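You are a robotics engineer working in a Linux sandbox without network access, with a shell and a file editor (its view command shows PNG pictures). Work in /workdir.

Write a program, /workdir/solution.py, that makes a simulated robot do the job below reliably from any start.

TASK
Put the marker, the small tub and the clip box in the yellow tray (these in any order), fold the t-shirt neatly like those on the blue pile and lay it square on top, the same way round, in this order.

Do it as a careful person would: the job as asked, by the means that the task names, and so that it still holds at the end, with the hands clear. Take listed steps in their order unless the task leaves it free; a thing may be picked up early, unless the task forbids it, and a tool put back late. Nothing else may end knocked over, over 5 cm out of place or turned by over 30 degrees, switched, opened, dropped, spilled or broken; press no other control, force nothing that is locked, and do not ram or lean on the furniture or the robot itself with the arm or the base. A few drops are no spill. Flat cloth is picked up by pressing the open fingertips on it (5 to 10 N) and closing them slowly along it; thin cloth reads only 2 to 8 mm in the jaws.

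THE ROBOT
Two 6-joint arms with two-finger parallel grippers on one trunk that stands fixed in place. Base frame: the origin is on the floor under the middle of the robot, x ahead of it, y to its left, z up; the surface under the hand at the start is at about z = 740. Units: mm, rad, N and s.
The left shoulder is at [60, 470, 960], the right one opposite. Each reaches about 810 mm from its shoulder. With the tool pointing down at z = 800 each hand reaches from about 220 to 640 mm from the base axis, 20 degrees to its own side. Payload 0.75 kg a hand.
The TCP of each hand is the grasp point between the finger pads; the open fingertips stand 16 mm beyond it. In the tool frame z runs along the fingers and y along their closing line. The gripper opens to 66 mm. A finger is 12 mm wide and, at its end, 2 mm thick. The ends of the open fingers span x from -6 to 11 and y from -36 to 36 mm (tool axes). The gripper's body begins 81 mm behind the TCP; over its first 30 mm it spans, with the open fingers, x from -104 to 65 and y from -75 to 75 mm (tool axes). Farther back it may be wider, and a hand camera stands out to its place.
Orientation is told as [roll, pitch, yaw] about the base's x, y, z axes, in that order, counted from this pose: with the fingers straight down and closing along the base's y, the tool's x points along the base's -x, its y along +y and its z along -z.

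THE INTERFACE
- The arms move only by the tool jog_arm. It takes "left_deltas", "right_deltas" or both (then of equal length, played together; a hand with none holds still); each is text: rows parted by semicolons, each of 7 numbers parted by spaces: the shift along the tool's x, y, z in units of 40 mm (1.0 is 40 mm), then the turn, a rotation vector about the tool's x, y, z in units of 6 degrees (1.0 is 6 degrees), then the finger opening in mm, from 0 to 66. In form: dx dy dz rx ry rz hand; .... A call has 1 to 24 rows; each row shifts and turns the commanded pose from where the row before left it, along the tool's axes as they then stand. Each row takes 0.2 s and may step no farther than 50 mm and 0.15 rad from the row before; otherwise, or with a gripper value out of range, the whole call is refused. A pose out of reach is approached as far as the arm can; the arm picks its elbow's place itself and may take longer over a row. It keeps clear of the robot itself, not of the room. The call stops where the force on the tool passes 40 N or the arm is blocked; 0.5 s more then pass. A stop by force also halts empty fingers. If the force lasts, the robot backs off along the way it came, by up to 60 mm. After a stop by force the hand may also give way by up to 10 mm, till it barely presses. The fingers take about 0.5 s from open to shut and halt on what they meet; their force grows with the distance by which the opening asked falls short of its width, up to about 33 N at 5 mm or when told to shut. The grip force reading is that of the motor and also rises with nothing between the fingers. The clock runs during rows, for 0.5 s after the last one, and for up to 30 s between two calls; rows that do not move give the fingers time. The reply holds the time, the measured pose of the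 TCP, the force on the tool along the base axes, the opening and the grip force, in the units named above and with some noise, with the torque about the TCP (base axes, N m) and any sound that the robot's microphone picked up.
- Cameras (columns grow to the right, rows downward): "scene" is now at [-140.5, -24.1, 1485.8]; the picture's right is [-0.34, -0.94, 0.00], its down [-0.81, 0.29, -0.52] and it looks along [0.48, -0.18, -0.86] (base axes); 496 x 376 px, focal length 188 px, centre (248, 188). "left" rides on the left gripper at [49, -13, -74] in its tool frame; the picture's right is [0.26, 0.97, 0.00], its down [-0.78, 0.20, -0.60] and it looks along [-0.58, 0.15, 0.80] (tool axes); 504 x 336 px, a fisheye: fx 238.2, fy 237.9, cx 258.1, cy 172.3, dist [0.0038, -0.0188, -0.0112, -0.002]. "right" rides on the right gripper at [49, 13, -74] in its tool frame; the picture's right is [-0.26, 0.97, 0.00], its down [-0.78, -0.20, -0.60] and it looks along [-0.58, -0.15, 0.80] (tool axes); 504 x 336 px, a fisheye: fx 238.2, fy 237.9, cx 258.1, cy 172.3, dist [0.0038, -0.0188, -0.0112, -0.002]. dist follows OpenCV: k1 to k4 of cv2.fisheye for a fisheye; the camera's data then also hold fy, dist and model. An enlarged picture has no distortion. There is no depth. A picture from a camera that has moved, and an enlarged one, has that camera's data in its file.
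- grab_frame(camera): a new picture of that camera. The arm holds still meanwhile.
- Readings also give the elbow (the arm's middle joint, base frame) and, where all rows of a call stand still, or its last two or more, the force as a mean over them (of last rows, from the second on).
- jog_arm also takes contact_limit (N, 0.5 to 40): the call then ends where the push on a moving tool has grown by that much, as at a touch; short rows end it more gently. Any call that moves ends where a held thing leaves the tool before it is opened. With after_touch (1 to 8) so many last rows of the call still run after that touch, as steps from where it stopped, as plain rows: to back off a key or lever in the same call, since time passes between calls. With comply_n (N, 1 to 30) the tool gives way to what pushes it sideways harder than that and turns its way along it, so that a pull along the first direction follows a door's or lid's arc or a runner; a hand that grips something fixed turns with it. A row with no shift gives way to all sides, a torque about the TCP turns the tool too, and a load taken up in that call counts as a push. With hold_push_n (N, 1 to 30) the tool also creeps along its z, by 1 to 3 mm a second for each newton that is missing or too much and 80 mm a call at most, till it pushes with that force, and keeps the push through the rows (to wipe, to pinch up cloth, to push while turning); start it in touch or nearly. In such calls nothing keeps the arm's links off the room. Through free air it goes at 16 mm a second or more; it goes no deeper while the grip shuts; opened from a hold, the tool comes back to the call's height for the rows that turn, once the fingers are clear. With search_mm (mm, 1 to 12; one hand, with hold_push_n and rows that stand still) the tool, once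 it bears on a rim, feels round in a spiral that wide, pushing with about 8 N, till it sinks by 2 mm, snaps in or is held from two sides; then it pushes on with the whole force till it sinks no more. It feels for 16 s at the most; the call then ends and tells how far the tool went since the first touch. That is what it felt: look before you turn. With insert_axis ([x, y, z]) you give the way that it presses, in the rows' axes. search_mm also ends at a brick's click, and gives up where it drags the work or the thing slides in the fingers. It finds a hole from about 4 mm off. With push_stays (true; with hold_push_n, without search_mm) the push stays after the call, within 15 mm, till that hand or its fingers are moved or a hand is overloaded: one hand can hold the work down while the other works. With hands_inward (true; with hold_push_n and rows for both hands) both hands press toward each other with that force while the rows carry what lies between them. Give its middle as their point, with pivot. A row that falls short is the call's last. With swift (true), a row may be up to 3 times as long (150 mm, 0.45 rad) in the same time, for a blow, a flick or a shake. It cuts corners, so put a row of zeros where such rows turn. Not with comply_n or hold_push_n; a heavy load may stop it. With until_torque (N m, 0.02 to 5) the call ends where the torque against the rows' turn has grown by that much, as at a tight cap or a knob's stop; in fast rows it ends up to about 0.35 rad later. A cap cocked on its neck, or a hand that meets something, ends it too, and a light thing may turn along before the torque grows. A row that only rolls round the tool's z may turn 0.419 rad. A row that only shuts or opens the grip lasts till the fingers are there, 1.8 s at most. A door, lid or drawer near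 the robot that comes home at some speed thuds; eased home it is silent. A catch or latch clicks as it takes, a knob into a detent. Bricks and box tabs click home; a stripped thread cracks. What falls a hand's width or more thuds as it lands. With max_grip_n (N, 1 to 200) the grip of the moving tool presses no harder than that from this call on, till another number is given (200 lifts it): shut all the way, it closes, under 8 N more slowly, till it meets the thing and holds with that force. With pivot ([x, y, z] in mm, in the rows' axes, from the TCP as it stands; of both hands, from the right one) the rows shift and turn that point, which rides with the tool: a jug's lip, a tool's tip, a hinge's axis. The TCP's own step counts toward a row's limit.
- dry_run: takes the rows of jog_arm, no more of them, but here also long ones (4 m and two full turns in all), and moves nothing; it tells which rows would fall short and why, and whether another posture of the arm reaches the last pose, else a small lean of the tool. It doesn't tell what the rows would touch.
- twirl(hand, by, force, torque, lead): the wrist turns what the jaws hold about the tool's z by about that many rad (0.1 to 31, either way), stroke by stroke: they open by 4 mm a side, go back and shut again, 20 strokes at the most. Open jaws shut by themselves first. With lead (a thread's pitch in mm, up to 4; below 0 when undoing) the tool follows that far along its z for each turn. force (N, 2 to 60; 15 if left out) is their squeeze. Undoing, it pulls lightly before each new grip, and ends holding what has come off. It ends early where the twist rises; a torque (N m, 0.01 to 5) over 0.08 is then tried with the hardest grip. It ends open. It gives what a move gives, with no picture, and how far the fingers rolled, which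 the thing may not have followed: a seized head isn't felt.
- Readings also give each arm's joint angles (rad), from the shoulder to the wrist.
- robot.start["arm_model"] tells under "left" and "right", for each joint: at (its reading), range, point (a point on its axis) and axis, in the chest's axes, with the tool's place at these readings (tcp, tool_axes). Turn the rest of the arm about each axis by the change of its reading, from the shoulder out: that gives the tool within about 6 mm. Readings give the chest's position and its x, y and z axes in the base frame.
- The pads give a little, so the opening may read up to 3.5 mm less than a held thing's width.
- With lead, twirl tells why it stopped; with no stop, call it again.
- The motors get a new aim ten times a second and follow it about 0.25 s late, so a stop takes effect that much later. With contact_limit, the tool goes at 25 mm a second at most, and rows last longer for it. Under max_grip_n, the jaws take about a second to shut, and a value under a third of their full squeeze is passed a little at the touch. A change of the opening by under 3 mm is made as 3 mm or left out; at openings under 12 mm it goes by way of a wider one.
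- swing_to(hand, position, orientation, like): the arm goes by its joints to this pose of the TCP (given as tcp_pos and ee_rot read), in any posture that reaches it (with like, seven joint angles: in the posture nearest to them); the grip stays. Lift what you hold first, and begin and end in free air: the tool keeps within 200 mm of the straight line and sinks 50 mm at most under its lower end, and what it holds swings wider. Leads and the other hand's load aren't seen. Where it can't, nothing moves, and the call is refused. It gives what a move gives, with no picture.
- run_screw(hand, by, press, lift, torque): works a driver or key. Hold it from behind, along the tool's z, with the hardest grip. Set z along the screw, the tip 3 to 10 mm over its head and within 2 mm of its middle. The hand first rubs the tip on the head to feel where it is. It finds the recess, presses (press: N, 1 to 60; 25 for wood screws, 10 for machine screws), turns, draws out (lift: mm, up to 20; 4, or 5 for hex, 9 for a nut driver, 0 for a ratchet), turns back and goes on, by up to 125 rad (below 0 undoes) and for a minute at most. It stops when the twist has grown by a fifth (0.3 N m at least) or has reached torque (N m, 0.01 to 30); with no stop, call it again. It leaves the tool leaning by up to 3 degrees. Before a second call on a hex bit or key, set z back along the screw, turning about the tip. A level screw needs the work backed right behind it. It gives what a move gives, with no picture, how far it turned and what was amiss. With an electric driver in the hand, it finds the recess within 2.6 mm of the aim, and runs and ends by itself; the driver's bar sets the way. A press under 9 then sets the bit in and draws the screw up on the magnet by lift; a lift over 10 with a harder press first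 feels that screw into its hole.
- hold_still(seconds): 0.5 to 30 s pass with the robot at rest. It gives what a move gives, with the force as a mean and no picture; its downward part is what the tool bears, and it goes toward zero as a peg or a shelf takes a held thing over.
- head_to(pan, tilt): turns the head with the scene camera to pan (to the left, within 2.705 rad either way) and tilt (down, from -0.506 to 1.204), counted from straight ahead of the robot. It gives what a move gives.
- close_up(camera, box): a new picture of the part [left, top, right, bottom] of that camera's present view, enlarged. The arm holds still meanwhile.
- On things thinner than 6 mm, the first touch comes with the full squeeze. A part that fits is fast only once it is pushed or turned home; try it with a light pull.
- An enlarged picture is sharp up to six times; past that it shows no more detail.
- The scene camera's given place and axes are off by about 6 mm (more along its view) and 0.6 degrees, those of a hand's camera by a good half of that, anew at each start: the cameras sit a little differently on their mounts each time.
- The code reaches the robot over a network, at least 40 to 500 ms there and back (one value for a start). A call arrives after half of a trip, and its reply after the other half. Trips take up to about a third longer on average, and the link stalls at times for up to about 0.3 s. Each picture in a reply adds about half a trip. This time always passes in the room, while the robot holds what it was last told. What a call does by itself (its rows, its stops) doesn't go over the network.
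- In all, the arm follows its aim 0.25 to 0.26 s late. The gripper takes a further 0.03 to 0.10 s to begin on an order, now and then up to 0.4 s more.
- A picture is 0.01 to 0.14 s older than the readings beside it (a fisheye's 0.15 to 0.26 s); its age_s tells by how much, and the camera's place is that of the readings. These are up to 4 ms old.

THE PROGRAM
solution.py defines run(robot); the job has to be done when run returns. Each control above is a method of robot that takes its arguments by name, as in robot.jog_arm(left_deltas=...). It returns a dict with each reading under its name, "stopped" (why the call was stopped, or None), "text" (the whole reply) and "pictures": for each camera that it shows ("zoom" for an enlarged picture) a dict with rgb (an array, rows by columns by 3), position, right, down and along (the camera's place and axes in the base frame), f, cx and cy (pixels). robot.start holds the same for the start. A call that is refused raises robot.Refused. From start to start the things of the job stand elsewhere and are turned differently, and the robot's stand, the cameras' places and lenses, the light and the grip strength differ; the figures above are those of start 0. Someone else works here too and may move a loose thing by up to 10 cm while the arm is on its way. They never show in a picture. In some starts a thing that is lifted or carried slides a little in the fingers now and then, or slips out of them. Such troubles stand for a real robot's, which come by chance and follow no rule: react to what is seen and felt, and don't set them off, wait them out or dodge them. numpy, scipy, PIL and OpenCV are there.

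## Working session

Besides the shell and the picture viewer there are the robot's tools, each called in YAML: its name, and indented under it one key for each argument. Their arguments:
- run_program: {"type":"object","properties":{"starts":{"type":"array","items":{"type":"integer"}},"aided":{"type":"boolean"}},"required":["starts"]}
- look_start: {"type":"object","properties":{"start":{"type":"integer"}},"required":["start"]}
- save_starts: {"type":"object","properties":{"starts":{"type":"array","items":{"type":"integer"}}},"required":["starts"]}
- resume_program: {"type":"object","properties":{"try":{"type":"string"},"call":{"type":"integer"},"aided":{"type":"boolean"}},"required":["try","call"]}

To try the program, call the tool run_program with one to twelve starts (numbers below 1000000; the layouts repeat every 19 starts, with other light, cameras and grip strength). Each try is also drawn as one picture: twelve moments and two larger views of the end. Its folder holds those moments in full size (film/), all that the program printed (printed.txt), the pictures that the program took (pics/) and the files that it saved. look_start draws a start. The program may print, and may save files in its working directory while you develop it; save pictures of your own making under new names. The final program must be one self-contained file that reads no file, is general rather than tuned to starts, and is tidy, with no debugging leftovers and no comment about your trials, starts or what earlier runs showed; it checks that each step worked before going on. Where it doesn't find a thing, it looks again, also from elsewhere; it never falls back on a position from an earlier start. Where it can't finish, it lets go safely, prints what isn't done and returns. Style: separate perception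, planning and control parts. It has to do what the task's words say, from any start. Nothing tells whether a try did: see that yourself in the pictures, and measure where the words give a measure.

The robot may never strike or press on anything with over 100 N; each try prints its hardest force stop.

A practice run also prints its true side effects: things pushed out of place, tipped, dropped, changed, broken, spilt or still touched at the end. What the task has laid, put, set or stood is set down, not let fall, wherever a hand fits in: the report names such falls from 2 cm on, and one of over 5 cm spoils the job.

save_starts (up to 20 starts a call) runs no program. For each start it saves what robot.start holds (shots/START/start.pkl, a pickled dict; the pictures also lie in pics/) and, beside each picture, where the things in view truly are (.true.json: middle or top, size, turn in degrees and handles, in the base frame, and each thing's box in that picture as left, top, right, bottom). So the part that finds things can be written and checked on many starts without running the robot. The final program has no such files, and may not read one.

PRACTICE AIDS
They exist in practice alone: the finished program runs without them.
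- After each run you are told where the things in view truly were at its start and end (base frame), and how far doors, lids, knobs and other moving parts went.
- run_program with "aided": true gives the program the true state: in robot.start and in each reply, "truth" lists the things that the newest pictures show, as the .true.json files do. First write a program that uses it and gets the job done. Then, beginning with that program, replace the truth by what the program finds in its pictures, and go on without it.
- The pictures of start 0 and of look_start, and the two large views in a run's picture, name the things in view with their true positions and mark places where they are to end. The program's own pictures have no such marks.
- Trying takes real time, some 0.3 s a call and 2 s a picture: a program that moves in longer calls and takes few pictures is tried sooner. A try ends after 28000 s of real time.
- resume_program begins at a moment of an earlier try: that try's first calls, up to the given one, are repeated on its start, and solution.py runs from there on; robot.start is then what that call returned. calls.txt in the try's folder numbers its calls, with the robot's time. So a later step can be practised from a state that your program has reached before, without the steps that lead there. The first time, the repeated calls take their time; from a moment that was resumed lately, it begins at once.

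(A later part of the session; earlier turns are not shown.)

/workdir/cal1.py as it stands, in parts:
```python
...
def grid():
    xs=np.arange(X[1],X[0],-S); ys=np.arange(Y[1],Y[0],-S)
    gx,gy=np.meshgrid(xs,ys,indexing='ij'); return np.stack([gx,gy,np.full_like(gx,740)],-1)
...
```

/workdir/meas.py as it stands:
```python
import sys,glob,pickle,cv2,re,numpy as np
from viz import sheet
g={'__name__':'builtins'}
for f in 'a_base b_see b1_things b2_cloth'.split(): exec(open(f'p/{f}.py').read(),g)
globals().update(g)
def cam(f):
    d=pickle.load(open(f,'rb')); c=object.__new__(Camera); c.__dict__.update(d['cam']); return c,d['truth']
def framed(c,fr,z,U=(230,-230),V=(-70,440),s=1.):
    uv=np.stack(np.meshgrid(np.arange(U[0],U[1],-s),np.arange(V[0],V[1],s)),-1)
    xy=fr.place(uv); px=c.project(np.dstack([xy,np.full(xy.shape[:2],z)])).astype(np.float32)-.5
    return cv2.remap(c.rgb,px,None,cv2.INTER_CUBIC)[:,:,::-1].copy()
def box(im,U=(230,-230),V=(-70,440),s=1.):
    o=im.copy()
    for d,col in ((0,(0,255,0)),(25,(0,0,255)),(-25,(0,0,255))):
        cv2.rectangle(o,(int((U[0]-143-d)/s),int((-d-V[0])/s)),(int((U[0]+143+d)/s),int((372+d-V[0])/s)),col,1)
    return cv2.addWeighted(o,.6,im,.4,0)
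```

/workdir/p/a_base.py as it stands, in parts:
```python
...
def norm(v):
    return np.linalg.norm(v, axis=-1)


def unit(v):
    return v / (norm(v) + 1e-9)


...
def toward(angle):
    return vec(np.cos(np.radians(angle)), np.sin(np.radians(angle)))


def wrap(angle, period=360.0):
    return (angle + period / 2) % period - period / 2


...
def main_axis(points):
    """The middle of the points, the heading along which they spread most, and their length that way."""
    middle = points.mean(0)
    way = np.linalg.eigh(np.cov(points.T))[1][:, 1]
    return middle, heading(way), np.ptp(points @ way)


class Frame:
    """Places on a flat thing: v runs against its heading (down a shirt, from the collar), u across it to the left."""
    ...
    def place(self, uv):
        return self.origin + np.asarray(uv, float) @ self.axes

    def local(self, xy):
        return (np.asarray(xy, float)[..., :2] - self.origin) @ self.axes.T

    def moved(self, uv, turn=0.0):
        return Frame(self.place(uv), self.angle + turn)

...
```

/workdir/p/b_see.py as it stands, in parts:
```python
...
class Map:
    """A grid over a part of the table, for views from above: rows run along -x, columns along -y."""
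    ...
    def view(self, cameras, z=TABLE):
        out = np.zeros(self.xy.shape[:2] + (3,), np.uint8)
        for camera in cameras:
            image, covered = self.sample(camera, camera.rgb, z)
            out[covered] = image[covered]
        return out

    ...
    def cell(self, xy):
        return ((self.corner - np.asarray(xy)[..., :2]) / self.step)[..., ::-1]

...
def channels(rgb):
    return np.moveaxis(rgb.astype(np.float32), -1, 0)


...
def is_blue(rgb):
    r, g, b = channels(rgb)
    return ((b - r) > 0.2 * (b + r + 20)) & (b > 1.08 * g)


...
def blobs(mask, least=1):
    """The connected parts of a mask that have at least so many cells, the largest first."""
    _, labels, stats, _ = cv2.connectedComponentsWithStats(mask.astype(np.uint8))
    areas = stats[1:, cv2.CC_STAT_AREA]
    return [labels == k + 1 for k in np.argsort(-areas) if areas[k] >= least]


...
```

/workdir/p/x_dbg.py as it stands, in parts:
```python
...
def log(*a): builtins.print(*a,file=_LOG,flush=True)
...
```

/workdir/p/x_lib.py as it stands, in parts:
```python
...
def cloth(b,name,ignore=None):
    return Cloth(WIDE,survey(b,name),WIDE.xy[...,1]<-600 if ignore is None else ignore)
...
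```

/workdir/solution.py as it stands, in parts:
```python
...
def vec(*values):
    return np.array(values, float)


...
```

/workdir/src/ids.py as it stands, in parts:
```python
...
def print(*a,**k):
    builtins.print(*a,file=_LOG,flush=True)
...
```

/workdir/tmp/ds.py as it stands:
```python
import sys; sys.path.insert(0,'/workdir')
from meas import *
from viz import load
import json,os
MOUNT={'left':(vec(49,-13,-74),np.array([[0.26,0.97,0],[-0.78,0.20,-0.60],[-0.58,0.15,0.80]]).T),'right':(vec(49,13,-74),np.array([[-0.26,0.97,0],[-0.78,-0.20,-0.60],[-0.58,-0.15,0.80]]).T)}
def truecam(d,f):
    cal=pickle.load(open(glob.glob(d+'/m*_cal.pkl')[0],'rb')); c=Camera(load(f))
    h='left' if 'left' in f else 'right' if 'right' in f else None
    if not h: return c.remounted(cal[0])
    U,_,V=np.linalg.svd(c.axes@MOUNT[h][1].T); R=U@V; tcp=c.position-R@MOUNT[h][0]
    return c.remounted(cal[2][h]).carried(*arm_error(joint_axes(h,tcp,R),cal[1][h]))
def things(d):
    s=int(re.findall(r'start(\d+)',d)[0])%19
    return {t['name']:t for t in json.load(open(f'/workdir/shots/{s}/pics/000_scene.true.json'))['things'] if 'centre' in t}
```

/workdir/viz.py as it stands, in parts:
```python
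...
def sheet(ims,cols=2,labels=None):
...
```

```bash
cd /workdir && cat > p/b2_cloth.py <<'E'


# ---------------------------------------------------------------- perception: cloth

def edge_points(*lines):
    """Points along lines of (u, v) corners that run round the cloth with u growing at the collar,
    and the directions into the cloth."""
    points, inward = [], []
    for line in lines:
        for a, b in zip(np.array(line, float), np.array(line[1:], float)):
            count = max(int(norm(b - a) / 6), 1)
            points += list(a + np.outer(np.arange(count) + 0.5, b - a) / count)
            inward += [unit(vec(a[1] - b[1], b[0] - a[0]))] * count
    return np.array(points), np.array(inward)


SHIRT_LENGTH = 681.0
SHOULDER_LINE = [(0, 23), (45, 17), (77, 0), (86, 17), (170, 48)]
NECK = edge_points([(-u, v) for u, v in SHOULDER_LINE[::-1]], SHOULDER_LINE)
PRINT_LENGTH, PRINT_PLACE, PRINT_SLANT = 143.0, vec(0, 191), 0.0
PILE_HALF, PILE_LENGTH, PILE_HEIGHT = 143.0, 372.0, 39.0


def find_prints(grid, rgb):
    """The frames, with their origin between the collar's tips, of all shirts whose chest print lies flat in view."""
    red, _, blue = channels(rgb)
    ink = ndimage.binary_fill_holes(is_blue(rgb)) & ~is_blue(rgb)
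    white, orange = ink & (blue > 0.85 * red), ink & (blue < 0.75 * red)
    if not white.any():
        return []
    white &= red > 0.6 * np.percentile(red[white], 90)
    gap = np.ones((int(11 / grid.step),) * 2)
    frames = []
    for word in blobs(cv2.morphologyEx(white.astype(np.uint8), cv2.MORPH_CLOSE, gap), 1200 / grid.step ** 2):
        middle, along, length = main_axis(grid.xy[word & white])
        frame = Frame(middle, along + 90)
        small_print = frame.local(grid.xy[orange])
        small_print = small_print[norm(small_print) < 70]
        if abs(length - PRINT_LENGTH) < 15 and len(small_print):
            frames.append(Frame(middle, wrap(frame.angle + PRINT_SLANT + 180 * (np.median(small_print[:, 1]) < 0))).moved(-PRINT_PLACE))
    return frames
E
cat > tmp/t2.py <<'E'
import sys; sys.path.insert(0,'/workdir/tmp')
from ds import *
np.set_printoptions(precision=1,suppress=True,linewidth=200)
E=[]
for f in sorted(glob.glob('runs/01[459]_*/*zoom_pile.pkl')):
    c,T=cam(f); P=[t for t in T if t['name'].startswith('folded')]
    if not P: print(f,'no truth'); continue
    p=max(P,key=lambda t:t['centre'][2]); fr=Frame(p['centre'][:2],p['yaw']+90).moved((0,-186))
    G=Map((170,940),(-1000,200),1.0); F=find_prints(G,G.view([c],779))
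    F=sorted(F,key=lambda x:norm(x.origin-fr.origin))
    if not F: print(f,'none'); continue
    e=np.r_[fr.local(F[0].place((0,191)))-(0,191),wrap(F[0].angle-fr.angle)]; E.append([*e,fr.origin[1]<-500])
    if norm(e[:2])>8 or abs(e[2])>4: print(f,len(F),e)
E=np.array(E)
for k in (0,1): print((E[:,3]==k).sum(),np.median(E[E[:,3]==k],0),E[E[:,3]==k].std(0))
E
python3 tmp/t2.py
```

```text
runs/014_start0/m02_zoom_pile.pkl none
runs/014_start0/m12_zoom_pile.pkl no truth
runs/014_start0/m19_zoom_pile.pkl none
runs/014_start0/m22_zoom_pile.pkl none
runs/014_start10/m02_zoom_pile.pkl none
runs/014_start10/m04_zoom_pile.pkl no truth
runs/014_start10/m13_zoom_pile.pkl no truth
runs/014_start10/m20_zoom_pile.pkl 1 [-12.7 -40.7   6.1]
runs/014_start10/m23_zoom_pile.pkl none
runs/014_start11/m02_zoom_pile.pkl none
runs/014_start11/m03_zoom_pile.pkl no truth
runs/014_start11/m12_zoom_pile.pkl no truth
runs/014_start11/m19_zoom_pile.pkl 1 [-28.6 -48.4  -7.3]
runs/014_start11/m22_zoom_pile.pkl none
runs/014_start12/m02_zoom_pile.pkl none
runs/014_start12/m12_zoom_pile.pkl no truth
runs/014_start12/m13_zoom_pile.pkl no truth
runs/014_start12/m14_zoom_pile.pkl no truth
runs/014_start13/m14_zoom_pile.pkl no truth
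runs/014_start13/m15_zoom_pile.pkl no truth
runs/014_start13/m16_zoom_pile.pkl no truth
runs/014_start13/m23_zoom_pile.pkl 1 [-13.8 -41.8  19.3]
runs/014_start13/m26_zoom_pile.pkl 1 [ -12.4  -17.7 -162.7]
runs/014_start16/m02_zoom_pile.pkl none
runs/014_start16/m14_zoom_pile.pkl no truth
runs/014_start16/m21_zoom_pile.pkl 1 [-33.7 -48.4   3.3]
runs/014_start16/m24_zoom_pile.pkl none
runs/014_start2/m02_zoom_pile.pkl none
runs/014_start2/m03_zoom_pile.pkl 1 [ 7.2  4.6 -1.9]
runs/014_start2/m12_zoom_pile.pkl no truth
runs/014_start2/m19_zoom_pile.pkl 1 [-21.  -16.4  -2.8]
runs/014_start2/m22_zoom_pile.pkl none
runs/014_start3/m02_zoom_pile.pkl none
runs/014_start3/m03_zoom_pile.pkl 1 [ 8.6  2.7 -2.1]
runs/014_start3/m04_zoom_pile.pkl 1 [ 9.1  1.8 -2. ]
runs/014_start3/m05_zoom_pile.pkl 1 [ 9.3  2.6 -2.3]
runs/014_start3/m14_zoom_pile.pkl no truth
runs/014_start3/m21_zoom_pile.pkl 1 [ -8.7 -28.7  -2.3]
runs/014_start3/m24_zoom_pile.pkl none
runs/014_start4/m02_zoom_pile.pkl none
runs/014_start4/m14_zoom_pile.pkl no truth
runs/014_start4/m15_zoom_pile.pkl no truth
runs/014_start4/m16_zoom_pile.pkl no truth
runs/014_start4/m23_zoom_pile.pkl no truth
runs/014_start4/m26_zoom_pile.pkl none
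runs/014_start6/m02_zoom_pile.pkl none
runs/014_start6/m03_zoom_pile.pkl 1 [ 5.9  6.1 -2.4]
runs/014_start6/m04_zoom_pile.pkl 1 [ 5.6  6.1 -2.5]
runs/014_start6/m05_zoom_pile.pkl 1 [ 5.7  6.6 -1.8]
runs/014_start6/m14_zoom_pile.pkl no truth
runs/014_start6/m21_zoom_pile.pkl 1 [-24.4 -42.2   5.7]
runs/014_start6/m24_zoom_pile.pkl none
runs/014_start7/m02_zoom_pile.pkl none
runs/014_start7/m12_zoom_pile.pkl no truth
runs/014_start7/m19_zoom_pile.pkl 1 [-19.3 -43.3  -1.1]
runs/014_start7/m22_zoom_pile.pkl none
runs/014_start9/m02_zoom_pile.pkl none
runs/014_start9/m12_zoom_pile.pkl no truth
runs/014_start9/m19_zoom_pile.pkl 1 [-59.5 -48.7   5.3]
runs/014_start9/m22_zoom_pile.pkl none
runs/019_start0/m02_zoom_pile.pkl none
runs/019_start0/m08_zoom_pile.pkl none
runs/019_start0/m09_zoom_pile.pkl none
runs/019_start10/m02_zoom_pile.pkl none
runs/019_start11/m02_zoom_pile.pkl none
runs/019_start12/m02_zoom_pile.pkl none
runs/019_start16/m02_zoom_pile.pkl none
runs/019_start2/m02_zoom_pile.pkl none
runs/019_start3/m02_zoom_pile.pkl none
runs/019_start3/m08_zoom_pile.pkl no truth
runs/019_start4/m02_zoom_pile.pkl none
runs/019_start6/m02_zoom_pile.pkl none
runs/019_start7/m02_zoom_pile.pkl none
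runs/019_start9/m02_zoom_pile.pkl none
24 [-3.5  1.3 -1.5  0. ] [13.9 21.3  5.   0. ]
24 [ 4.8  1.  -1.8  1. ] [ 4.   4.8 32.2  0. ]
```

```bash
cd /workdir && cat > tmp/t3.py <<'E'
import sys; sys.path.insert(0,'/workdir/tmp')
from ds import *
ims=[];lab=[]
for f in ['019_start0/m02','019_start0/m08','019_start10/m02','019_start13/m02','019_start7/m02','014_start9/m22']:
    c,T=cam('runs/'+f+'_zoom_pile.pkl'); ims.append(c.rgb[:,:,::-1]); lab.append(f)
for s in (0,7,10):
    ims.append(cv2.imread(f'runs/019_start{s}/pics/009_zoom.png')); lab.append(str(s))
cv2.imwrite('tmp/a.png',sheet(ims,3,lab))
E
python3 tmp/t3.py
```

```text
(no output)
```

View /workdir/tmp/a.png

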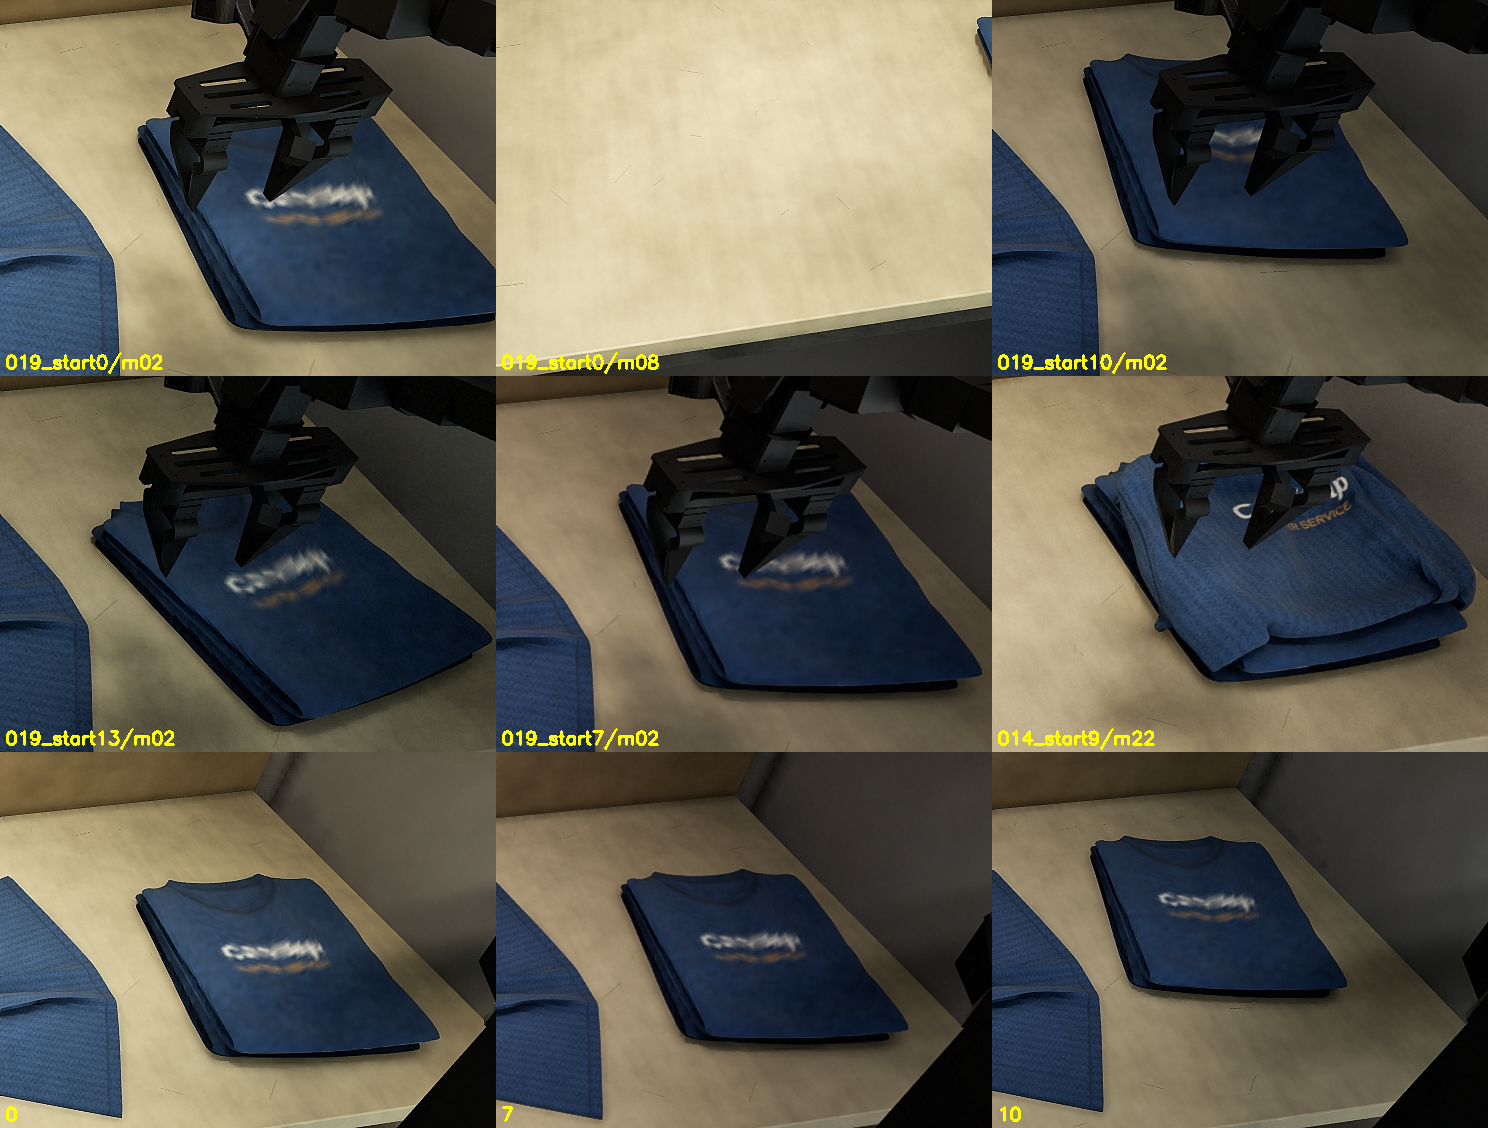

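```bash
cd /workdir && for s in 0 3; do awk '/^FOLD/{p=1} p{print} /## both/{exit}' runs/019_start$s/log.txt | cut -c1-330 | sed "s/'insert_axis': \[[^]]*\]//"; echo; done; for s in 0 2 6 7 9 10 11 13 16; do echo $s $(grep PILE runs/014_start$s/log.txt | head -1 | cut -c6-); grep PILE runs/014_start$s/log.txt | tail -3; done; awk '/## onpile/{p=1} p{print}' runs/014_start9/log.txt | cut -c1-200
```

```text
FOLD []
  #146 t=213.8 r=1206 n=3 {'swift': True} R[ 487. -637.  972.] e[15.  2. 62.] a[ 0.  1. -0.] F[-5.  2. -2.] w65.9 
  #147 t=215.1 r=1207 n=3 {} R[ 491. -640.  874.] e[18. -1. 69.] a[-0.  0. -0.] F[1. 1. 2.] w65.9 
  #148 t=216.1 r=1208 n=1 {} R[ 483. -639.  843.] e[10.  0. 38.] a[-0.  0.  0.] F[1. 1. 2.] w65.9 
  #149 t=217.0 r=1209 n=1 {} R[ 483. -639.  841.] e[10.  0. 36.] a[-0. -0.  0.] F[ 2. -1.  2.] w65.9 
  #150 t=218.1 r=1210 n=2 {} R[ 484. -640.  816.] e[12. -0. 38.] a[-0. -0.  0.] F[ 1. -1.  2.] w65.9 
  #151 t=219.6 r=1212 n=4 {'hold_push_n': 8, } R[ 484. -639.  802.] e[12.  0. 24.] a[-0. -0.  0.] F[ 2. -1.  2.] w65.9 
  #152 t=224.8 r=1218 n=26 {'hold_push_n': 8, } R[ 418. -172.  743.] e[0. 0. 0.] a[0. 0. 0.] F[4. 7. 2.] w65.9 stopped in row 23 (right hand): the force on the tool passed its limit at 40 N (the readings are from after the stop); the commanded pose is now the measured one
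  #153 t=226.2 r=1219 n=3 {} R[ 413. -181.  852.] e[ -5.  -9. -11.] a[-1.  1. -0.] F[-0. -0. -3.] w65.9 
  #155 t=228.5 r=1221 n=3 {'swift': True} L[ 293.  491. 1051.] e[-47.  11.  71.] a[ -5. -17.  -1.] F[-0. -1.  0.] w24.7 R[ 340. -472.  975.] e[ 0.  8. -5.] a[-0.  1.  1.] F[ 4. -0.  1.] w65.9 
PILE [([485.0, -616.0, 769.0], -98.0), ([519.0, -723.0, 749.0], -98.0)]
  #157 t=231.6 r=1226 n=10 {'swift': True} L[ 332. -275. 1047.] e[-56. 237. 137.] a[-2. -2.  7.] F[-1.  6.  0.] w19.8 R[ 502. -642.  921.] e[-44.  43.  11.] a[0. 1. 5.] F[-6.  2. -1.] w19.6  ('left hand out of reach, approached as far as the arm can', 'row 8 (row 8: the arm is stretched; short by 31.0 mm and 0.087 rad)')
  #158 t=233.1 r=1228 n=3 {} L[ 329. -277.  939.] e[-60. 235. 134.] a[-2. -2.  6.] F[ 0. -2.  0.] w19.8 R[ 502. -645.  820.] e[-44.  41.  15.] a[0. 0. 5.] F[ 2. -1.  1.] w19.6 
  #159 t=234.2 r=1230 n=1 {} L[ 330. -284.  969.] e[-58. 228. 164.] a[-4. -2.  5.] F[-3. 11.  4.] w19.8 R[ 521. -659.  807.] e[-25.  26.   2.] a[0. 1. 1.] F[-6.  3.  1.] w19.6  ('left hand out of reach, approached as far as the arm can', 'row 1 (row 1: joint 2 at its end (1 is at the shoulder); short by 21.0 mm and 0.052 rad)')
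  #160 t=235.2 r=1231 n=1 {} L[ 330. -283.  977.] e[-58. 228. 172.] a[-4. -1.  5.] F[-1.  4.  5.] w19.8 R[ 521. -660.  808.] e[-25.  25.   3.] a[0. 0. 1.] F[-5.  2.  1.] w19.6 
  #161 t=236.1 r=1233 n=2 {} L[ 330. -282.  964.] e[-59. 230. 186.] a[-13.  -4.   5.] F[-2.  9.  2.] w19.8 R[ 525. -662.  801.] e[-21.  23.  23.] a[ 0. -0.  1.] F[0. 0. 2.] w19.6  ('left hand out of reach, approached as far as the arm can', 'row 1 (row 1: joint 2 at its end (1 is at the shoulder); short by 11.0 mm and 0.052 rad)
  #162 t=237.2 r=1234 n=4 {'hold_push_n': 8, } L[ 330. -282.  957.] e[-59. 230. 179.] a[-12.  -4.   5.] F[-1.  3.  3.] w19.8 R[ 523. -661.  795.] e[-23.  24.  17.] a[-0. -0.  1.] F[ 1. -0.  2.] w19.6  ('left hand out of reach, approached as far as the a
  #163 t=238.1 r=1235 n=19 {'hold_push_n': 8, } L[ 329. -272.  951.] e[  -4. -235.   -6.] a[-21.  -9.   8.] F[-0.  1.  2.] w19.8 R[ 513. -640.  779.] e[  30. -423.  -16.] a[0. 1. 3.] F[ 6. -4.  2.] w19.8  ('left hand out of reach, approached as far as t
  #164 t=239.5 r=1238 n=6 {} L[ 322. -245.  792.] e[0. 0. 0.] a[0. 0. 0.] F[ 0.  0. -1.] w19.8 R[ 512. -637.  801.] e[0. 0. 0.] a[0. 0. 0.] F[ 1. -1.  1.] w19.6 stopped in row 3 (left hand): the force on the tool passed its limit at 40 N (the readings are from after the stop); the commanded pose is now the measured one ('left ha
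  #167 t=243.8 r=1244 n=8 {'swift': True} L[336. 476. 964.] e[ -4.  -4. -16.] a[-0.  2. -0.] F[ 1.  1. -3.] w19.8 R[ 344. -482.  973.] e[ 4. -2. -7.] a[0. 1. 0.] F[ 4. -2.  0.] w19.6 
PILE [([485.0, -615.0, 769.0], -98.0), ([519.0, -722.0, 749.0], -98.0)]
## both call 169 t 243.8 {'centre': [354.0, 430.0, 766.0], 'corners': [[214.0, 485.0, 689.0], [257.0, 296.0, 742.0], [492.0, 328.0, 769.0], [486.0, 534.0, 764.0]], 'top_z': 822.0, 'own_corners': [[388.0, 405.0, 745.0], [220.0, 440.0, 695.0], [379.0, 476.0, 765.0], [215.0, 391.0, 763.0]], 'lies_open': 0.17, 'neck': [420.0, 360.0,

FOLD []
  #133 t=177.4 r=1145 n=3 {'swift': True} R[ 301.   23. 1423.] e[-230.  651.  513.] a[ 41. -80.  83.] F[-2. -2. -2.] w65.6  ('right hand out of reach, approached as far as the arm can', 'row 1 (row 1: the arm is stretched; short by 12.0 mm and 0.017 rad)')
  #134 t=178.2 r=1145 n=3 {} R[ 302.   25. 1422.] e[-230.  653.  617.] a[ 41. -80.  83.] F[-2. -3. -2.] w65.6  ('right hand out of reach, approached as far as the arm can', 'row 1 (row 1: the arm is stretched; short by 32.0 mm and 0.0 rad)')
  #135 t=179.0 r=1146 n=1 {} R[ 301.   25. 1422.] e[-230.  653.  617.] a[ 41. -80.  83.] F[-2. -1. -0.] w65.6  ('right hand out of reach, approached as far as the arm can', 'row 1 (row 1: the arm is stretched; short by 30.0 mm and 0.105 rad)')
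  #136 t=179.8 r=1147 n=1 {} R[ 301.   25. 1422.] e[-230.  653.  617.] a[ 41. -80.  83.] F[-1. -2. -1.] w65.6 
  #137 t=180.6 r=1147 n=2 {} R[ 302.   27. 1420.] e[-229.  656.  642.] a[ 41. -80.  83.] F[-1. -3. -3.] w65.6  ('right hand out of reach, approached as far as the arm can', 'row 1 (row 1: the arm is stretched; short by 12.0 mm and 0.0 rad)')
  #138 t=181.5 r=1148 n=4 {'hold_push_n': 8, } R[ 302.   29. 1420.] e[-229.  657.  642.] a[ 41. -80.  83.] F[-1. -2. -1.] w65.6  ('right hand out of reach, approached as far as the arm can', 'row 1 (row 1: the arm is stretched; short by 0.0 mm and 0.0 rad)')
  #139 t=182.4 r=1149 n=11 {'hold_push_n': 8, } R[ 300.   29. 1420.] e[-99.  62.   0.] a[-42. -87.  33.] F[-1. -0.  1.] w65.6  ('right hand out of reach, approached as far as the arm can', 'row 1 (row 1: the arm is stretched; short by 9.0 mm and 0.122 rad)')
  #140 t=183.3 r=1150 n=9 {} R[ 304.   34. 1413.] e[   4.    5. -128.] a[-63. -91. -14.] F[-0. -1. -2.] w65.6  ('right hand out of reach, approached as far as the arm can', 'row 1 (row 1: the arm is stretched; short by 12.0 mm and 0.07 rad)')
  #142 t=188.2 r=1154 n=15 {'swift': True} L[ 231.  471. 1366.] e[-109.   -9.  386.] a[-43. -49.  59.] F[ 4. -1.  0.] w24.8 R[ 315.  -75. 1397.] e[-25. 405. 417.] a[ 52. -35.  -4.] F[-1. -1. -7.] w65.6  ('right hand out of reach, approached as far as the arm can', 'row 4 (row 4: joint 4 at its end (1 is at the shoulder); short b
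PILE []
  #144 t=189.6 r=1156 n=4 {'swift': True} R[ 313.  -75. 1401.] e[-52.  70. 361.] a[ 52. -35.  -3.] F[ 0.  0. -2.] w65.6  ('right hand out of reach, approached as far as the arm can', 'row 1 (row 1: joint 4 at its end (1 is at the shoulder); short by 81.0 mm and 0.0 rad)')
PILE []

0 [([508.0, -749.0, 769.0], -95.0), ([525.0, -752.0, 749.0], -97.0)]
PILE [([392.0, -123.0, 769.0], -90.0), ([410.0, -120.0, 749.0], -93.0)]
PILE [([437.0, -277.0, 769.0], -83.0), ([452.0, -265.0, 749.0], -86.0)]
PILE [([521.0, -746.0, 769.0], -79.0), ([536.0, -733.0, 749.0], -82.0)]
2 [([550.0, -740.0, 769.0], -91.0), ([567.0, -739.0, 749.0], -94.0)]
PILE [([390.0, -120.0, 769.0], -91.0), ([407.0, -117.0, 749.0], -93.0)]
PILE [([426.0, -285.0, 769.0], -88.0), ([443.0, -276.0, 749.0], -91.0)]
PILE [([559.0, -752.0, 769.0], -85.0), ([573.0, -737.0, 749.0], -87.0)]
6 [([595.0, -760.0, 769.0], -77.0), ([607.0, -748.0, 749.0], -80.0)]
PILE [([393.0, -130.0, 769.0], -96.0), ([409.0, -133.0, 749.0], -99.0)]
PILE [([418.0, -286.0, 769.0], -93.0), ([434.0, -286.0, 749.0], -95.0)]
PILE [([560.0, -748.0, 769.0], -98.0), ([573.0, -754.0, 749.0], -98.0)]
7 [([534.0, -762.0, 769.0], -97.0), ([550.0, -763.0, 749.0], -100.0)]
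PILE [([395.0, -126.0, 769.0], -94.0), ([421.0, -168.0, 749.0], -97.0)]
PILE [([427.0, -284.0, 769.0], -91.0), ([450.0, -294.0, 749.0], -93.0)]
PILE [([546.0, -769.0, 769.0], -85.0), ([566.0, -760.0, 749.0], -86.0)]
9 [([527.0, -719.0, 769.0], -107.0), ([542.0, -711.0, 749.0], -110.0)]
PILE [([393.0, -118.0, 769.0], -90.0), ([409.0, -113.0, 749.0], -94.0)]
PILE [([426.0, -276.0, 769.0], -87.0), ([441.0, -263.0, 749.0], -91.0)]
PILE [([529.0, -729.0, 769.0], -85.0), ([540.0, -711.0, 749.0], -88.0)]
10 [([612.0, -734.0, 769.0], -100.0), ([628.0, -732.0, 749.0], -103.0)]
PILE [([397.0, -122.0, 769.0], -92.0), ([413.0, -120.0, 749.0], -94.0)]
PILE [([444.0, -279.0, 769.0], -85.0), ([459.0, -268.0, 749.0], -87.0)]
PILE [([621.0, -729.0, 769.0], -81.0), ([635.0, -714.0, 749.0], -84.0)]
11 [([628.0, -722.0, 769.0], -88.0), ([645.0, -716.0, 749.0], -91.0)]
PILE [([396.0, -121.0, 769.0], -89.0), ([413.0, -115.0, 749.0], -91.0)]
PILE [([442.0, -273.0, 769.0], -81.0), ([455.0, -256.0, 749.0], -84.0)]
PILE [([644.0, -717.0, 769.0], -74.0)]
13 [([498.0, -740.0, 769.0], -75.0), ([510.0, -730.0, 749.0], -78.0)]
PILE [([402.0, -130.0, 769.0], -115.0), ([413.0, -127.0, 749.0], -117.0)]
PILE [([416.0, -277.0, 769.0], -113.0), ([426.0, -274.0, 749.0], -115.0)]
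PILE [([463.0, -734.0, 769.0], -119.0), ([470.0, -729.0, 749.0], -119.0)]
16 [([580.0, -739.0, 769.0], -75.0), ([591.0, -729.0, 749.0], -77.0)]
PILE [([398.0, -121.0, 769.0], -94.0), ([414.0, -124.0, 749.0], -97.0)]
PILE [([434.0, -280.0, 769.0], -91.0), ([451.0, -279.0, 749.0], -93.0)]
PILE [([575.0, -747.0, 769.0], -92.0), ([591.0, -748.0, 749.0], -95.0)]
## onpile call 216 t 330.5 {'centre': [382.0, -136.0, 792.0], 'corners': [[230.0, 45.0, 766.0], [250.0, -308.0, 760.0], [495.0, -270.0, 777.0], [481.0, 30.0, 806.0]], 'top_z': 837.0, 'own_corners': [[
PILE [([393.0, -118.0, 769.0], -90.0), ([409.0, -113.0, 749.0], -94.0)]
  #217 t=332.6 r=2343 n=5 {'swift': True} L[365.  83. 917.] e[-5. 13. -3.] a[ 1. -0.  0.] F[-2.  3. -1.] w65.8 
  #218 t=333.9 r=2344 n=3 {} L[371.  70. 780.] e[ 1. -0.  0.] a[-0. -1. -0.] F[ 0. -0.  2.] w65.8 
  #219 t=335.0 r=2345 n=2 {} L[370.  70. 748.] e[-0. -1. -1.] a[ 0. -0. -0.] F[-1.  2.  2.] w65.8 
  #220 t=337.9 r=2405 n=11 {} L[ 402. -122.  752.] e[2. 2. 3.] a[ 1. -0. -0.] F[-0.  3.  3.] w65.8 
  #221 t=339.7 r=2422 n=5 {} L[396. -73. 890.] e[ -5.   1. -30.] a[ 3.  1. -0.] F[ 0. -0. -3.] w65.8 
  #222 t=341.7 r=2424 n=5 {'swift': True} L[337. 485. 958.] e[ -3.   5. -22.] a[-1.  1. -0.] F[ 5. -1. -1.] w65.8 
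PILE [([426.0, -276.0, 769.0], -87.0), ([441.0, -263.0, 749.0], -91.0)]
## push1 call 224 t 341.7 {'centre': [417.0, -295.0, 791.0], 'corners': [[256.0, -122.0, 766.0], [296.0, -462.0, 749.0], [537.0, -422.0, 776.0], [519.0, -136.0, 809.0]], 'top_z': 837.0, 'own_corners':
  #225 t=344.0 r=2428 n=4 {'swift': True} R[396. -93. 916.] e[ 0. -4. -4.] a[ 1. -0.  0.] F[-4. -6. -1.] w65.8 
  #226 t=345.3 r=2429 n=3 {} R[396. -91. 782.] e[ 0. -2.  2.] a[ 2. -1. -1.] F[1. 1. 2.] w65.8 
  #227 t=346.3 r=2430 n=1 {} R[393. -92. 776.] e[-2. -3. -4.] a[-0.  0. -0.] F[-3. -5.  1.] w65.8 
  #228 t=347.3 r=2431 n=1 {} R[396. -89. 780.] e[ 1.  1. -0.] a[-0.  0.  0.] F[-5. -6.  2.] w65.8 
  #229 t=348.4 r=2432 n=2 {} R[397. -87. 754.] e[2. 2. 5.] a[ 0. -0.  0.] F[1. 1. 2.] w65.8 
  #230 t=349.3 r=2433 n=1 {} R[395. -90. 749.] e[-0. -0. -0.] a[-0. -0.  0.] F[2. 1. 1.] w65.8 
  #232 t=356.0 r=2590 n=26 {} R[ 492. -570.  746.] e[-7.  7. -3.] a[1. 0. 0.] F[-5.  2.  2.] w65.8 
  #233 t=357.7 r=2607 n=5 {} R[ 492. -527.  902.] e[ -4.   1. -18.] a[ 0.  2. -0.] F[-1.  0. -3.] w65.8 
  #234 t=359.3 r=2608 n=4 {'swift': True} R[ 346. -480.  973.] e[ 6. -0. -7.] a[-0.  1. -0.] F[ 3. -0.  1.] w65.8 
PILE [([529.0, -729.0, 769.0], -85.0), ([540.0, -711.0, 749.0], -88.0)]
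## end call 236 t 359.3 {'centre': [520.0, -748.0, 791.0], 'corners': [[354.0, -580.0, 766.0], [404.0, -916.0, 758.0], [644.0, -871.0, 776.0], [604.0, -575.0, 807.0]], 'top_z': 837.0, 'own_corners': [
```

```bash
cd /workdir && python3 - <<'E'
from meas import *
np.set_printoptions(precision=0,suppress=True,linewidth=200)
for d in sorted(glob.glob('runs/01[459]_*')):
    o=d[5:]
    for l in open(d+'/log.txt'):
        if l.startswith('PILE'):
            P=eval(l[5:])
            if len(P)==2:
                fr=Frame(P[0][0][:2],P[0][1]+90); o+=f"  ({P[0][0][0]:.0f},{P[0][0][1]:.0f},{P[0][1]+90:.0f}){np.r_[fr.local(P[1][0][:2]),P[1][1]-P[0][1]]}"
    print(o)
E
cat > tmp/t2.py <<'E'
import sys; sys.path.insert(0,'/workdir/tmp')
from ds import *
np.set_printoptions(precision=1,suppress=True,linewidth=200)
E=[]
G=Map((170,940),(-1000,200),1.0)
for d in sorted(glob.glob('runs/019_*')):
  fs=sorted(glob.glob(d+'/*zoom_pile.pkl'))
  for k,f in enumerate(fs):
    c,T=cam(f); P=[t for t in T if t['name'].startswith('folded')]
    if k==0: c=truecam(d,d+'/pics/009_zoom.png')
    if not P: continue
    p=max(P,key=lambda t:t['centre'][2]); fr=Frame(p['centre'][:2],p['yaw']+90).moved((0,-186))
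    F=find_prints(G,G.view([c],779))
    F=sorted(F,key=lambda x:norm(x.origin-fr.origin))
    if not F: print(f,'none'); continue
    e=np.r_[fr.local(F[0].place((0,191)))-(0,191),wrap(F[0].angle-fr.angle)]; E.append([*e,fr.origin[1]<-500])
    print(f,len(F),e)
E=np.array(E)
for k in (0,1): print((E[:,3]==k).sum(),np.median(E[E[:,3]==k],0),E[E[:,3]==k].std(0))
E
python3 tmp/t2.py
```

```text
014_start0  (508,-749,-5)[ -2. -17.  -2.]  (508,-771,0)[  5. -17.  -3.]  (392,-123,0)[  3. -18.  -3.]  (392,-123,0)[  3. -18.  -3.]  (437,-277,7)[ 10. -16.  -3.]  (521,-746,11)[ 10. -17.  -3.]
014_start10  (612,-734,-10)[  5. -15.  -3.]  (615,-774,-3)[  2. -16.  -3.]  (397,-122,-2)[  3. -16.  -2.]  (397,-122,-2)[  3. -16.  -2.]  (444,-279,5)[ 10. -16.  -2.]  (621,-729,9)[ 13. -16.  -3.]
014_start11  (628,-722,2)[  5. -17.  -3.]  (632,-776,5)[ 12. -15.  -3.]  (396,-121,1)[  6. -17.  -2.]  (396,-121,1)[  6. -17.  -2.]  (442,-273,9)[ 15. -15.  -3.]
014_start12  (619,-742,5)[  9. -16.  -2.]  (401,-150,-14)[ -0. -16.  -2.]  (399,-121,-15)[  0. -16.  -2.]  (399,-121,-15)[  0. -16.  -2.]  (399,-121,-15)[  0. -16.  -2.]
014_start13  (498,-740,15)[  7. -14.  -3.]  (492,-757,16)[  6. -13.  -2.]  (500,-767,16)[  6. -13.  -2.]  (503,-770,16)[  7. -13.  -3.]  (395,-152,-26)[ 7. -9. -2.]  (405,-129,-26)[ 6. -8. -2.]  (402,-130,-25)[ 7. -9. -2.]  (402,-130,-25)[ 7. -9. -2.]  (416,-277,-23)[ 7. -8. -2.]  (463,-734,-29)[ 8. -4.  0.]
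014_start16  (580,-739,15)[  7. -13.  -2.]  (583,-762,14)[  9. -15.  -2.]  (584,-763,14)[  9. -15.  -2.]  (585,-765,14)[  9. -15.  -2.]  (398,-121,-4)[ -2. -16.  -3.]  (398,-121,-4)[ -2. -16.  -3.]  (434,-280,-1)[  1. -17.  -2.]  (575,-747,-2)[ -0. -16.  -3.]
014_start2  (550,-740,-1)[  1. -17.  -3.]  (550,-774,4)[  8. -16.  -3.]  (390,-119,-1)[  3. -17.  -2.]  (390,-120,-1)[  3. -17.  -2.]  (426,-285,2)[  8. -17.  -3.]  (559,-752,5)[ 14. -15.  -2.]
014_start3  (594,-725,10)[ 13. -17.  -3.]  (590,-758,13)[ 10. -15.  -3.]  (592,-762,13)[ 11. -16.  -3.]  (597,-767,13)[ 11. -15.  -3.]  (391,-121,-2)[ -3. -17.  -2.]  (391,-121,-2)[ -3. -17.  -2.]  (427,-270,4)[  7. -16.  -2.]  (592,-727,7)[ 11. -14.  -2.]
014_start4  (556,-735,8)[ 12. -16.  -2.]  (548,-762,11)[ 11. -15.  -2.]  (550,-771,12)[ 11. -16.  -2.]  (550,-772,12)[ 11. -16.  -2.]  (388,-160,-22)[  4. -12.  -2.]  (398,-127,-21)[  4. -12.  -3.]  (397,-128,-20)[  4. -13.  -3.]  (418,-272,-10)[ -3. -17.  -2.]  (557,-734,-7)[ -3. -16.  -2.]
014_start6  (595,-760,13)[  9. -14.  -3.]  (595,-762,13)[ 10. -16.  -3.]  (599,-765,13)[ 10. -16.  -3.]  (600,-766,12)[ 10. -14.  -2.]  (393,-130,-6)[ -1. -16.  -3.]  (393,-130,-6)[ -1. -16.  -3.]  (418,-286,-3)[  1. -16.  -2.]  (560,-748,-8)[ -4. -14.   0.]
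014_start7  (534,-762,-7)[  1. -16.  -3.]  (534,-779,-3)[ -0. -17.  -3.]  (395,-126,-4)[-40. -29.  -3.]  (395,-126,-4)[-40. -29.  -3.]  (427,-284,-1)[-10. -23.  -2.]  (546,-769,5)[  7. -21.  -1.]
014_start9  (527,-719,-17)[ 12. -12.  -3.]  (527,-777,-6)[  6. -14.  -4.]  (393,-118,-1)[  5. -16.  -3.]  (393,-118,0)[  5. -16.  -4.]  (426,-276,3)[ 12. -16.  -4.]  (529,-729,5)[ 17. -13.  -3.]
015_start0
015_start10
015_start2
015_start6
015_start7
015_start9
019_start0  (508,-749,-5)[ -2. -17.  -2.]  (485,-616,-8)[-101.  -49.    0.]  (485,-615,-8)[-101.  -49.    0.]
019_start10  (612,-734,-10)[  5. -15.  -3.]  (433,-150,-10)[  4. -16.  -3.]  (433,-150,-10)[  4. -16.  -3.]
019_start11  (628,-722,2)[  5. -17.  -3.]  (430,-155,-12)[  3. -16.  -2.]  (430,-155,-12)[  3. -16.  -2.]
019_start12  (619,-742,5)[  9. -16.  -2.]  (429,-154,-14)[  8. -13.  -3.]  (429,-154,-14)[  8. -13.  -3.]
019_start13  (498,-740,15)[  7. -14.  -3.]  (403,-161,-27)[ 9. -8. -3.]  (422,-146,-13)[  6. -14.  -2.]  (422,-146,-13)[  6. -14.  -2.]
019_start16  (580,-739,15)[  7. -13.  -2.]  (422,-154,-17)[ 11. -11.  -2.]  (418,-144,-13)[  7. -15.  -3.]  (418,-144,-13)[  7. -15.  -3.]
019_start2  (550,-740,-1)[  1. -17.  -3.]  (406,-155,-4)[-10. -18.  -3.]  (411,-167,-1)[ -5. -15.  -4.]  (411,-167,-1)[ -5. -15.  -4.]
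019_start3  (594,-725,10)[ 13. -17.  -3.]
019_start4  (556,-735,8)[ 12. -16.  -2.]  (413,-163,-18)[  5. -14.  -2.]  (421,-147,-12)[ -2. -17.  -2.]  (421,-147,-12)[ -2. -17.  -2.]
019_start6  (595,-760,13)[  9. -14.  -3.]  (421,-154,-16)[ 11. -12.  -2.]  (419,-144,-13)[  7. -15.  -2.]  (419,-144,-13)[  7. -15.  -2.]
019_start7  (534,-762,-7)[  1. -16.  -3.]  (425,-153,-13)[  6. -14.  -2.]  (425,-153,-13)[  6. -14.  -2.]
019_start9  (527,-719,-17)[ 12. -12.  -3.]  (426,-150,-9)[  3. -16.  -3.]  (426,-150,-9)[  3. -16.  -3.]
runs/019_start0/m02_zoom_pile.pkl 1 [ 1.4  1.  -1. ]
runs/019_start0/m08_zoom_pile.pkl none
runs/019_start0/m09_zoom_pile.pkl none
runs/019_start10/m02_zoom_pile.pkl 1 [ 2.2  5.5 -2.1]
runs/019_start10/m07_zoom_pile.pkl 1 [-3.9  2.7 -1.9]
runs/019_start11/m02_zoom_pile.pkl 1 [ 2.9 -1.6 -1.4]
runs/019_start11/m07_zoom_pile.pkl 1 [-2.6  1.2 -1.1]
runs/019_start12/m02_zoom_pile.pkl 1 [ 3.1  2.8 -1.4]
runs/019_start12/m07_zoom_pile.pkl 1 [-4.5  3.8 -1.8]
runs/019_start13/m02_zoom_pile.pkl 1 [ 0.6 -3.2 -2.2]
runs/019_start13/m07_zoom_pile.pkl 1 [-2.8 -0.6 -2. ]
runs/019_start13/m08_zoom_pile.pkl 1 [-3.8 -1.  -1.2]
runs/019_start16/m02_zoom_pile.pkl 1 [ 5.1  1.2 -1.5]
runs/019_start16/m07_zoom_pile.pkl 1 [-1.5  3.8 -1.2]
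runs/019_start16/m08_zoom_pile.pkl 1 [-1.5  3.1 -2. ]
runs/019_start2/m02_zoom_pile.pkl 1 [ 3.6  4.7 -2.2]
runs/019_start2/m08_zoom_pile.pkl 1 [-1.2  4.2 -1.6]
runs/019_start2/m09_zoom_pile.pkl 1 [-1.   4.  -1.5]
runs/019_start3/m02_zoom_pile.pkl 1 [ 7.7  3.1 -2.4]
runs/019_start4/m02_zoom_pile.pkl 1 [ 2.2  1.8 -1.6]
runs/019_start4/m08_zoom_pile.pkl 1 [-3.1  1.5 -1.4]
runs/019_start4/m09_zoom_pile.pkl 1 [-3.2  1.6 -1.7]
runs/019_start6/m02_zoom_pile.pkl 1 [ 5.5  5.8 -2.3]
runs/019_start6/m07_zoom_pile.pkl 1 [-2.7  2.5 -1.7]
runs/019_start6/m08_zoom_pile.pkl 1 [-2.8  2.3 -1.6]
runs/019_start7/m02_zoom_pile.pkl 1 [ 4.2  2.3 -1.7]
runs/019_start7/m07_zoom_pile.pkl 1 [-1.5  3.2 -1.2]
runs/019_start9/m02_zoom_pile.pkl 1 [ 3.  -2.7 -1.4]
runs/019_start9/m07_zoom_pile.pkl 1 [-1.6  1.3 -2. ]
15 [-2.7  2.5 -1.6  0. ] [1.  1.5 0.3 0. ]
12 [ 3.   2.1 -1.6  1. ] [1.9 2.9 0.4 0. ]
```

```bash
cd /workdir && sed -i 's/143.0, vec(0, 191), 0.0/143.0, vec(-3.5, 189), 1.6/' p/b2_cloth.py && cat > tmp/t3.py <<'E'
import sys; sys.path.insert(0,'/workdir/tmp')
from ds import *
np.set_printoptions(precision=0,suppress=True,linewidth=200)
G=Map((170,940),(-640,560),1.5)
ims=[]
for k,d in enumerate(sorted(glob.glob('runs/019_*'))):
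    cams=[truecam(d,d+f'/pics/00{k}_zoom.png') for k in (6,8,7)]
    img=G.view(cams,744); m=blobs(is_blue(img)&(G.xy[...,0]>243))[0]; P=G.xy[m]; o=[]
    for a,r in ((135,70),(150,70),(-150,70)):
        e=P[np.argmax(P@toward(a))]; q=P[norm(P-e)<r].mean(0); o.append((e,q))
        if k==0: cv2.circle(img,tuple(G.cell(q).astype(int).tolist()),4,(255,255,0),-1)
    print(o)
    if k==0:
        for p,y in (((420,-8),-50),((334,-403),-23)):
            cv2.line(img,*[tuple(G.cell(vec(*p)+s*28*toward(y+90)).astype(int).tolist()) for s in (1,-1)],(255,0,0),2)
        ims.append(img[:,:,::-1])
for s in (6,7,12):
    ims.append(cv2.imread(glob.glob(f'runs/019_start{s}/*top_B1.png')[0]))
cv2.imwrite('tmp/a.png',sheet(ims,2))
E
python3 tmp/t3.py
```

```text
[(array([426.,  20.]), array([431., -18.])), (array([386., -25.]), array([423., -26.])), (array([ 296., -438.]), array([ 333., -420.]))]
[(array([428.,  22.]), array([434., -17.])), (array([386., -25.]), array([423., -27.])), (array([ 294., -434.]), array([ 331., -419.]))]
[(array([422.,  12.]), array([432., -23.])), (array([388., -28.]), array([425., -27.])), (array([ 298., -433.]), array([ 336., -418.]))]
[(array([426.,  17.]), array([432., -21.])), (array([386., -26.]), array([423., -28.])), (array([ 295., -436.]), array([ 333., -420.]))]
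[(array([433.,  22.]), array([437., -18.])), (array([390., -26.]), array([426., -28.])), (array([ 298., -436.]), array([ 336., -420.]))]
[(array([424.,  20.]), array([431., -17.])), (array([385., -25.]), array([422., -25.])), (array([ 295., -433.]), array([ 333., -417.]))]
[(array([430.,  26.]), array([434., -14.])), (array([385., -24.]), array([422., -25.])), (array([ 292., -433.]), array([ 330., -417.]))]
[(array([433.,  24.]), array([436., -15.])), (array([390., -22.]), array([425., -24.])), (array([ 295., -430.]), array([ 333., -415.]))]
[(array([427.,  17.]), array([434., -20.])), (array([386., -30.]), array([424., -28.])), (array([ 296., -434.]), array([ 334., -418.]))]
[(array([430.,  20.]), array([433., -19.])), (array([388., -25.]), array([424., -27.])), (array([ 295., -434.]), array([ 332., -418.]))]
[(array([432.,  24.]), array([434., -15.])), (array([388., -22.]), array([424., -24.])), (array([ 295., -433.]), array([ 333., -418.]))]
[(array([428.,  20.]), array([433., -18.])), (array([390., -24.]), array([425., -25.])), (array([ 300., -434.]), array([ 337., -419.]))]
```

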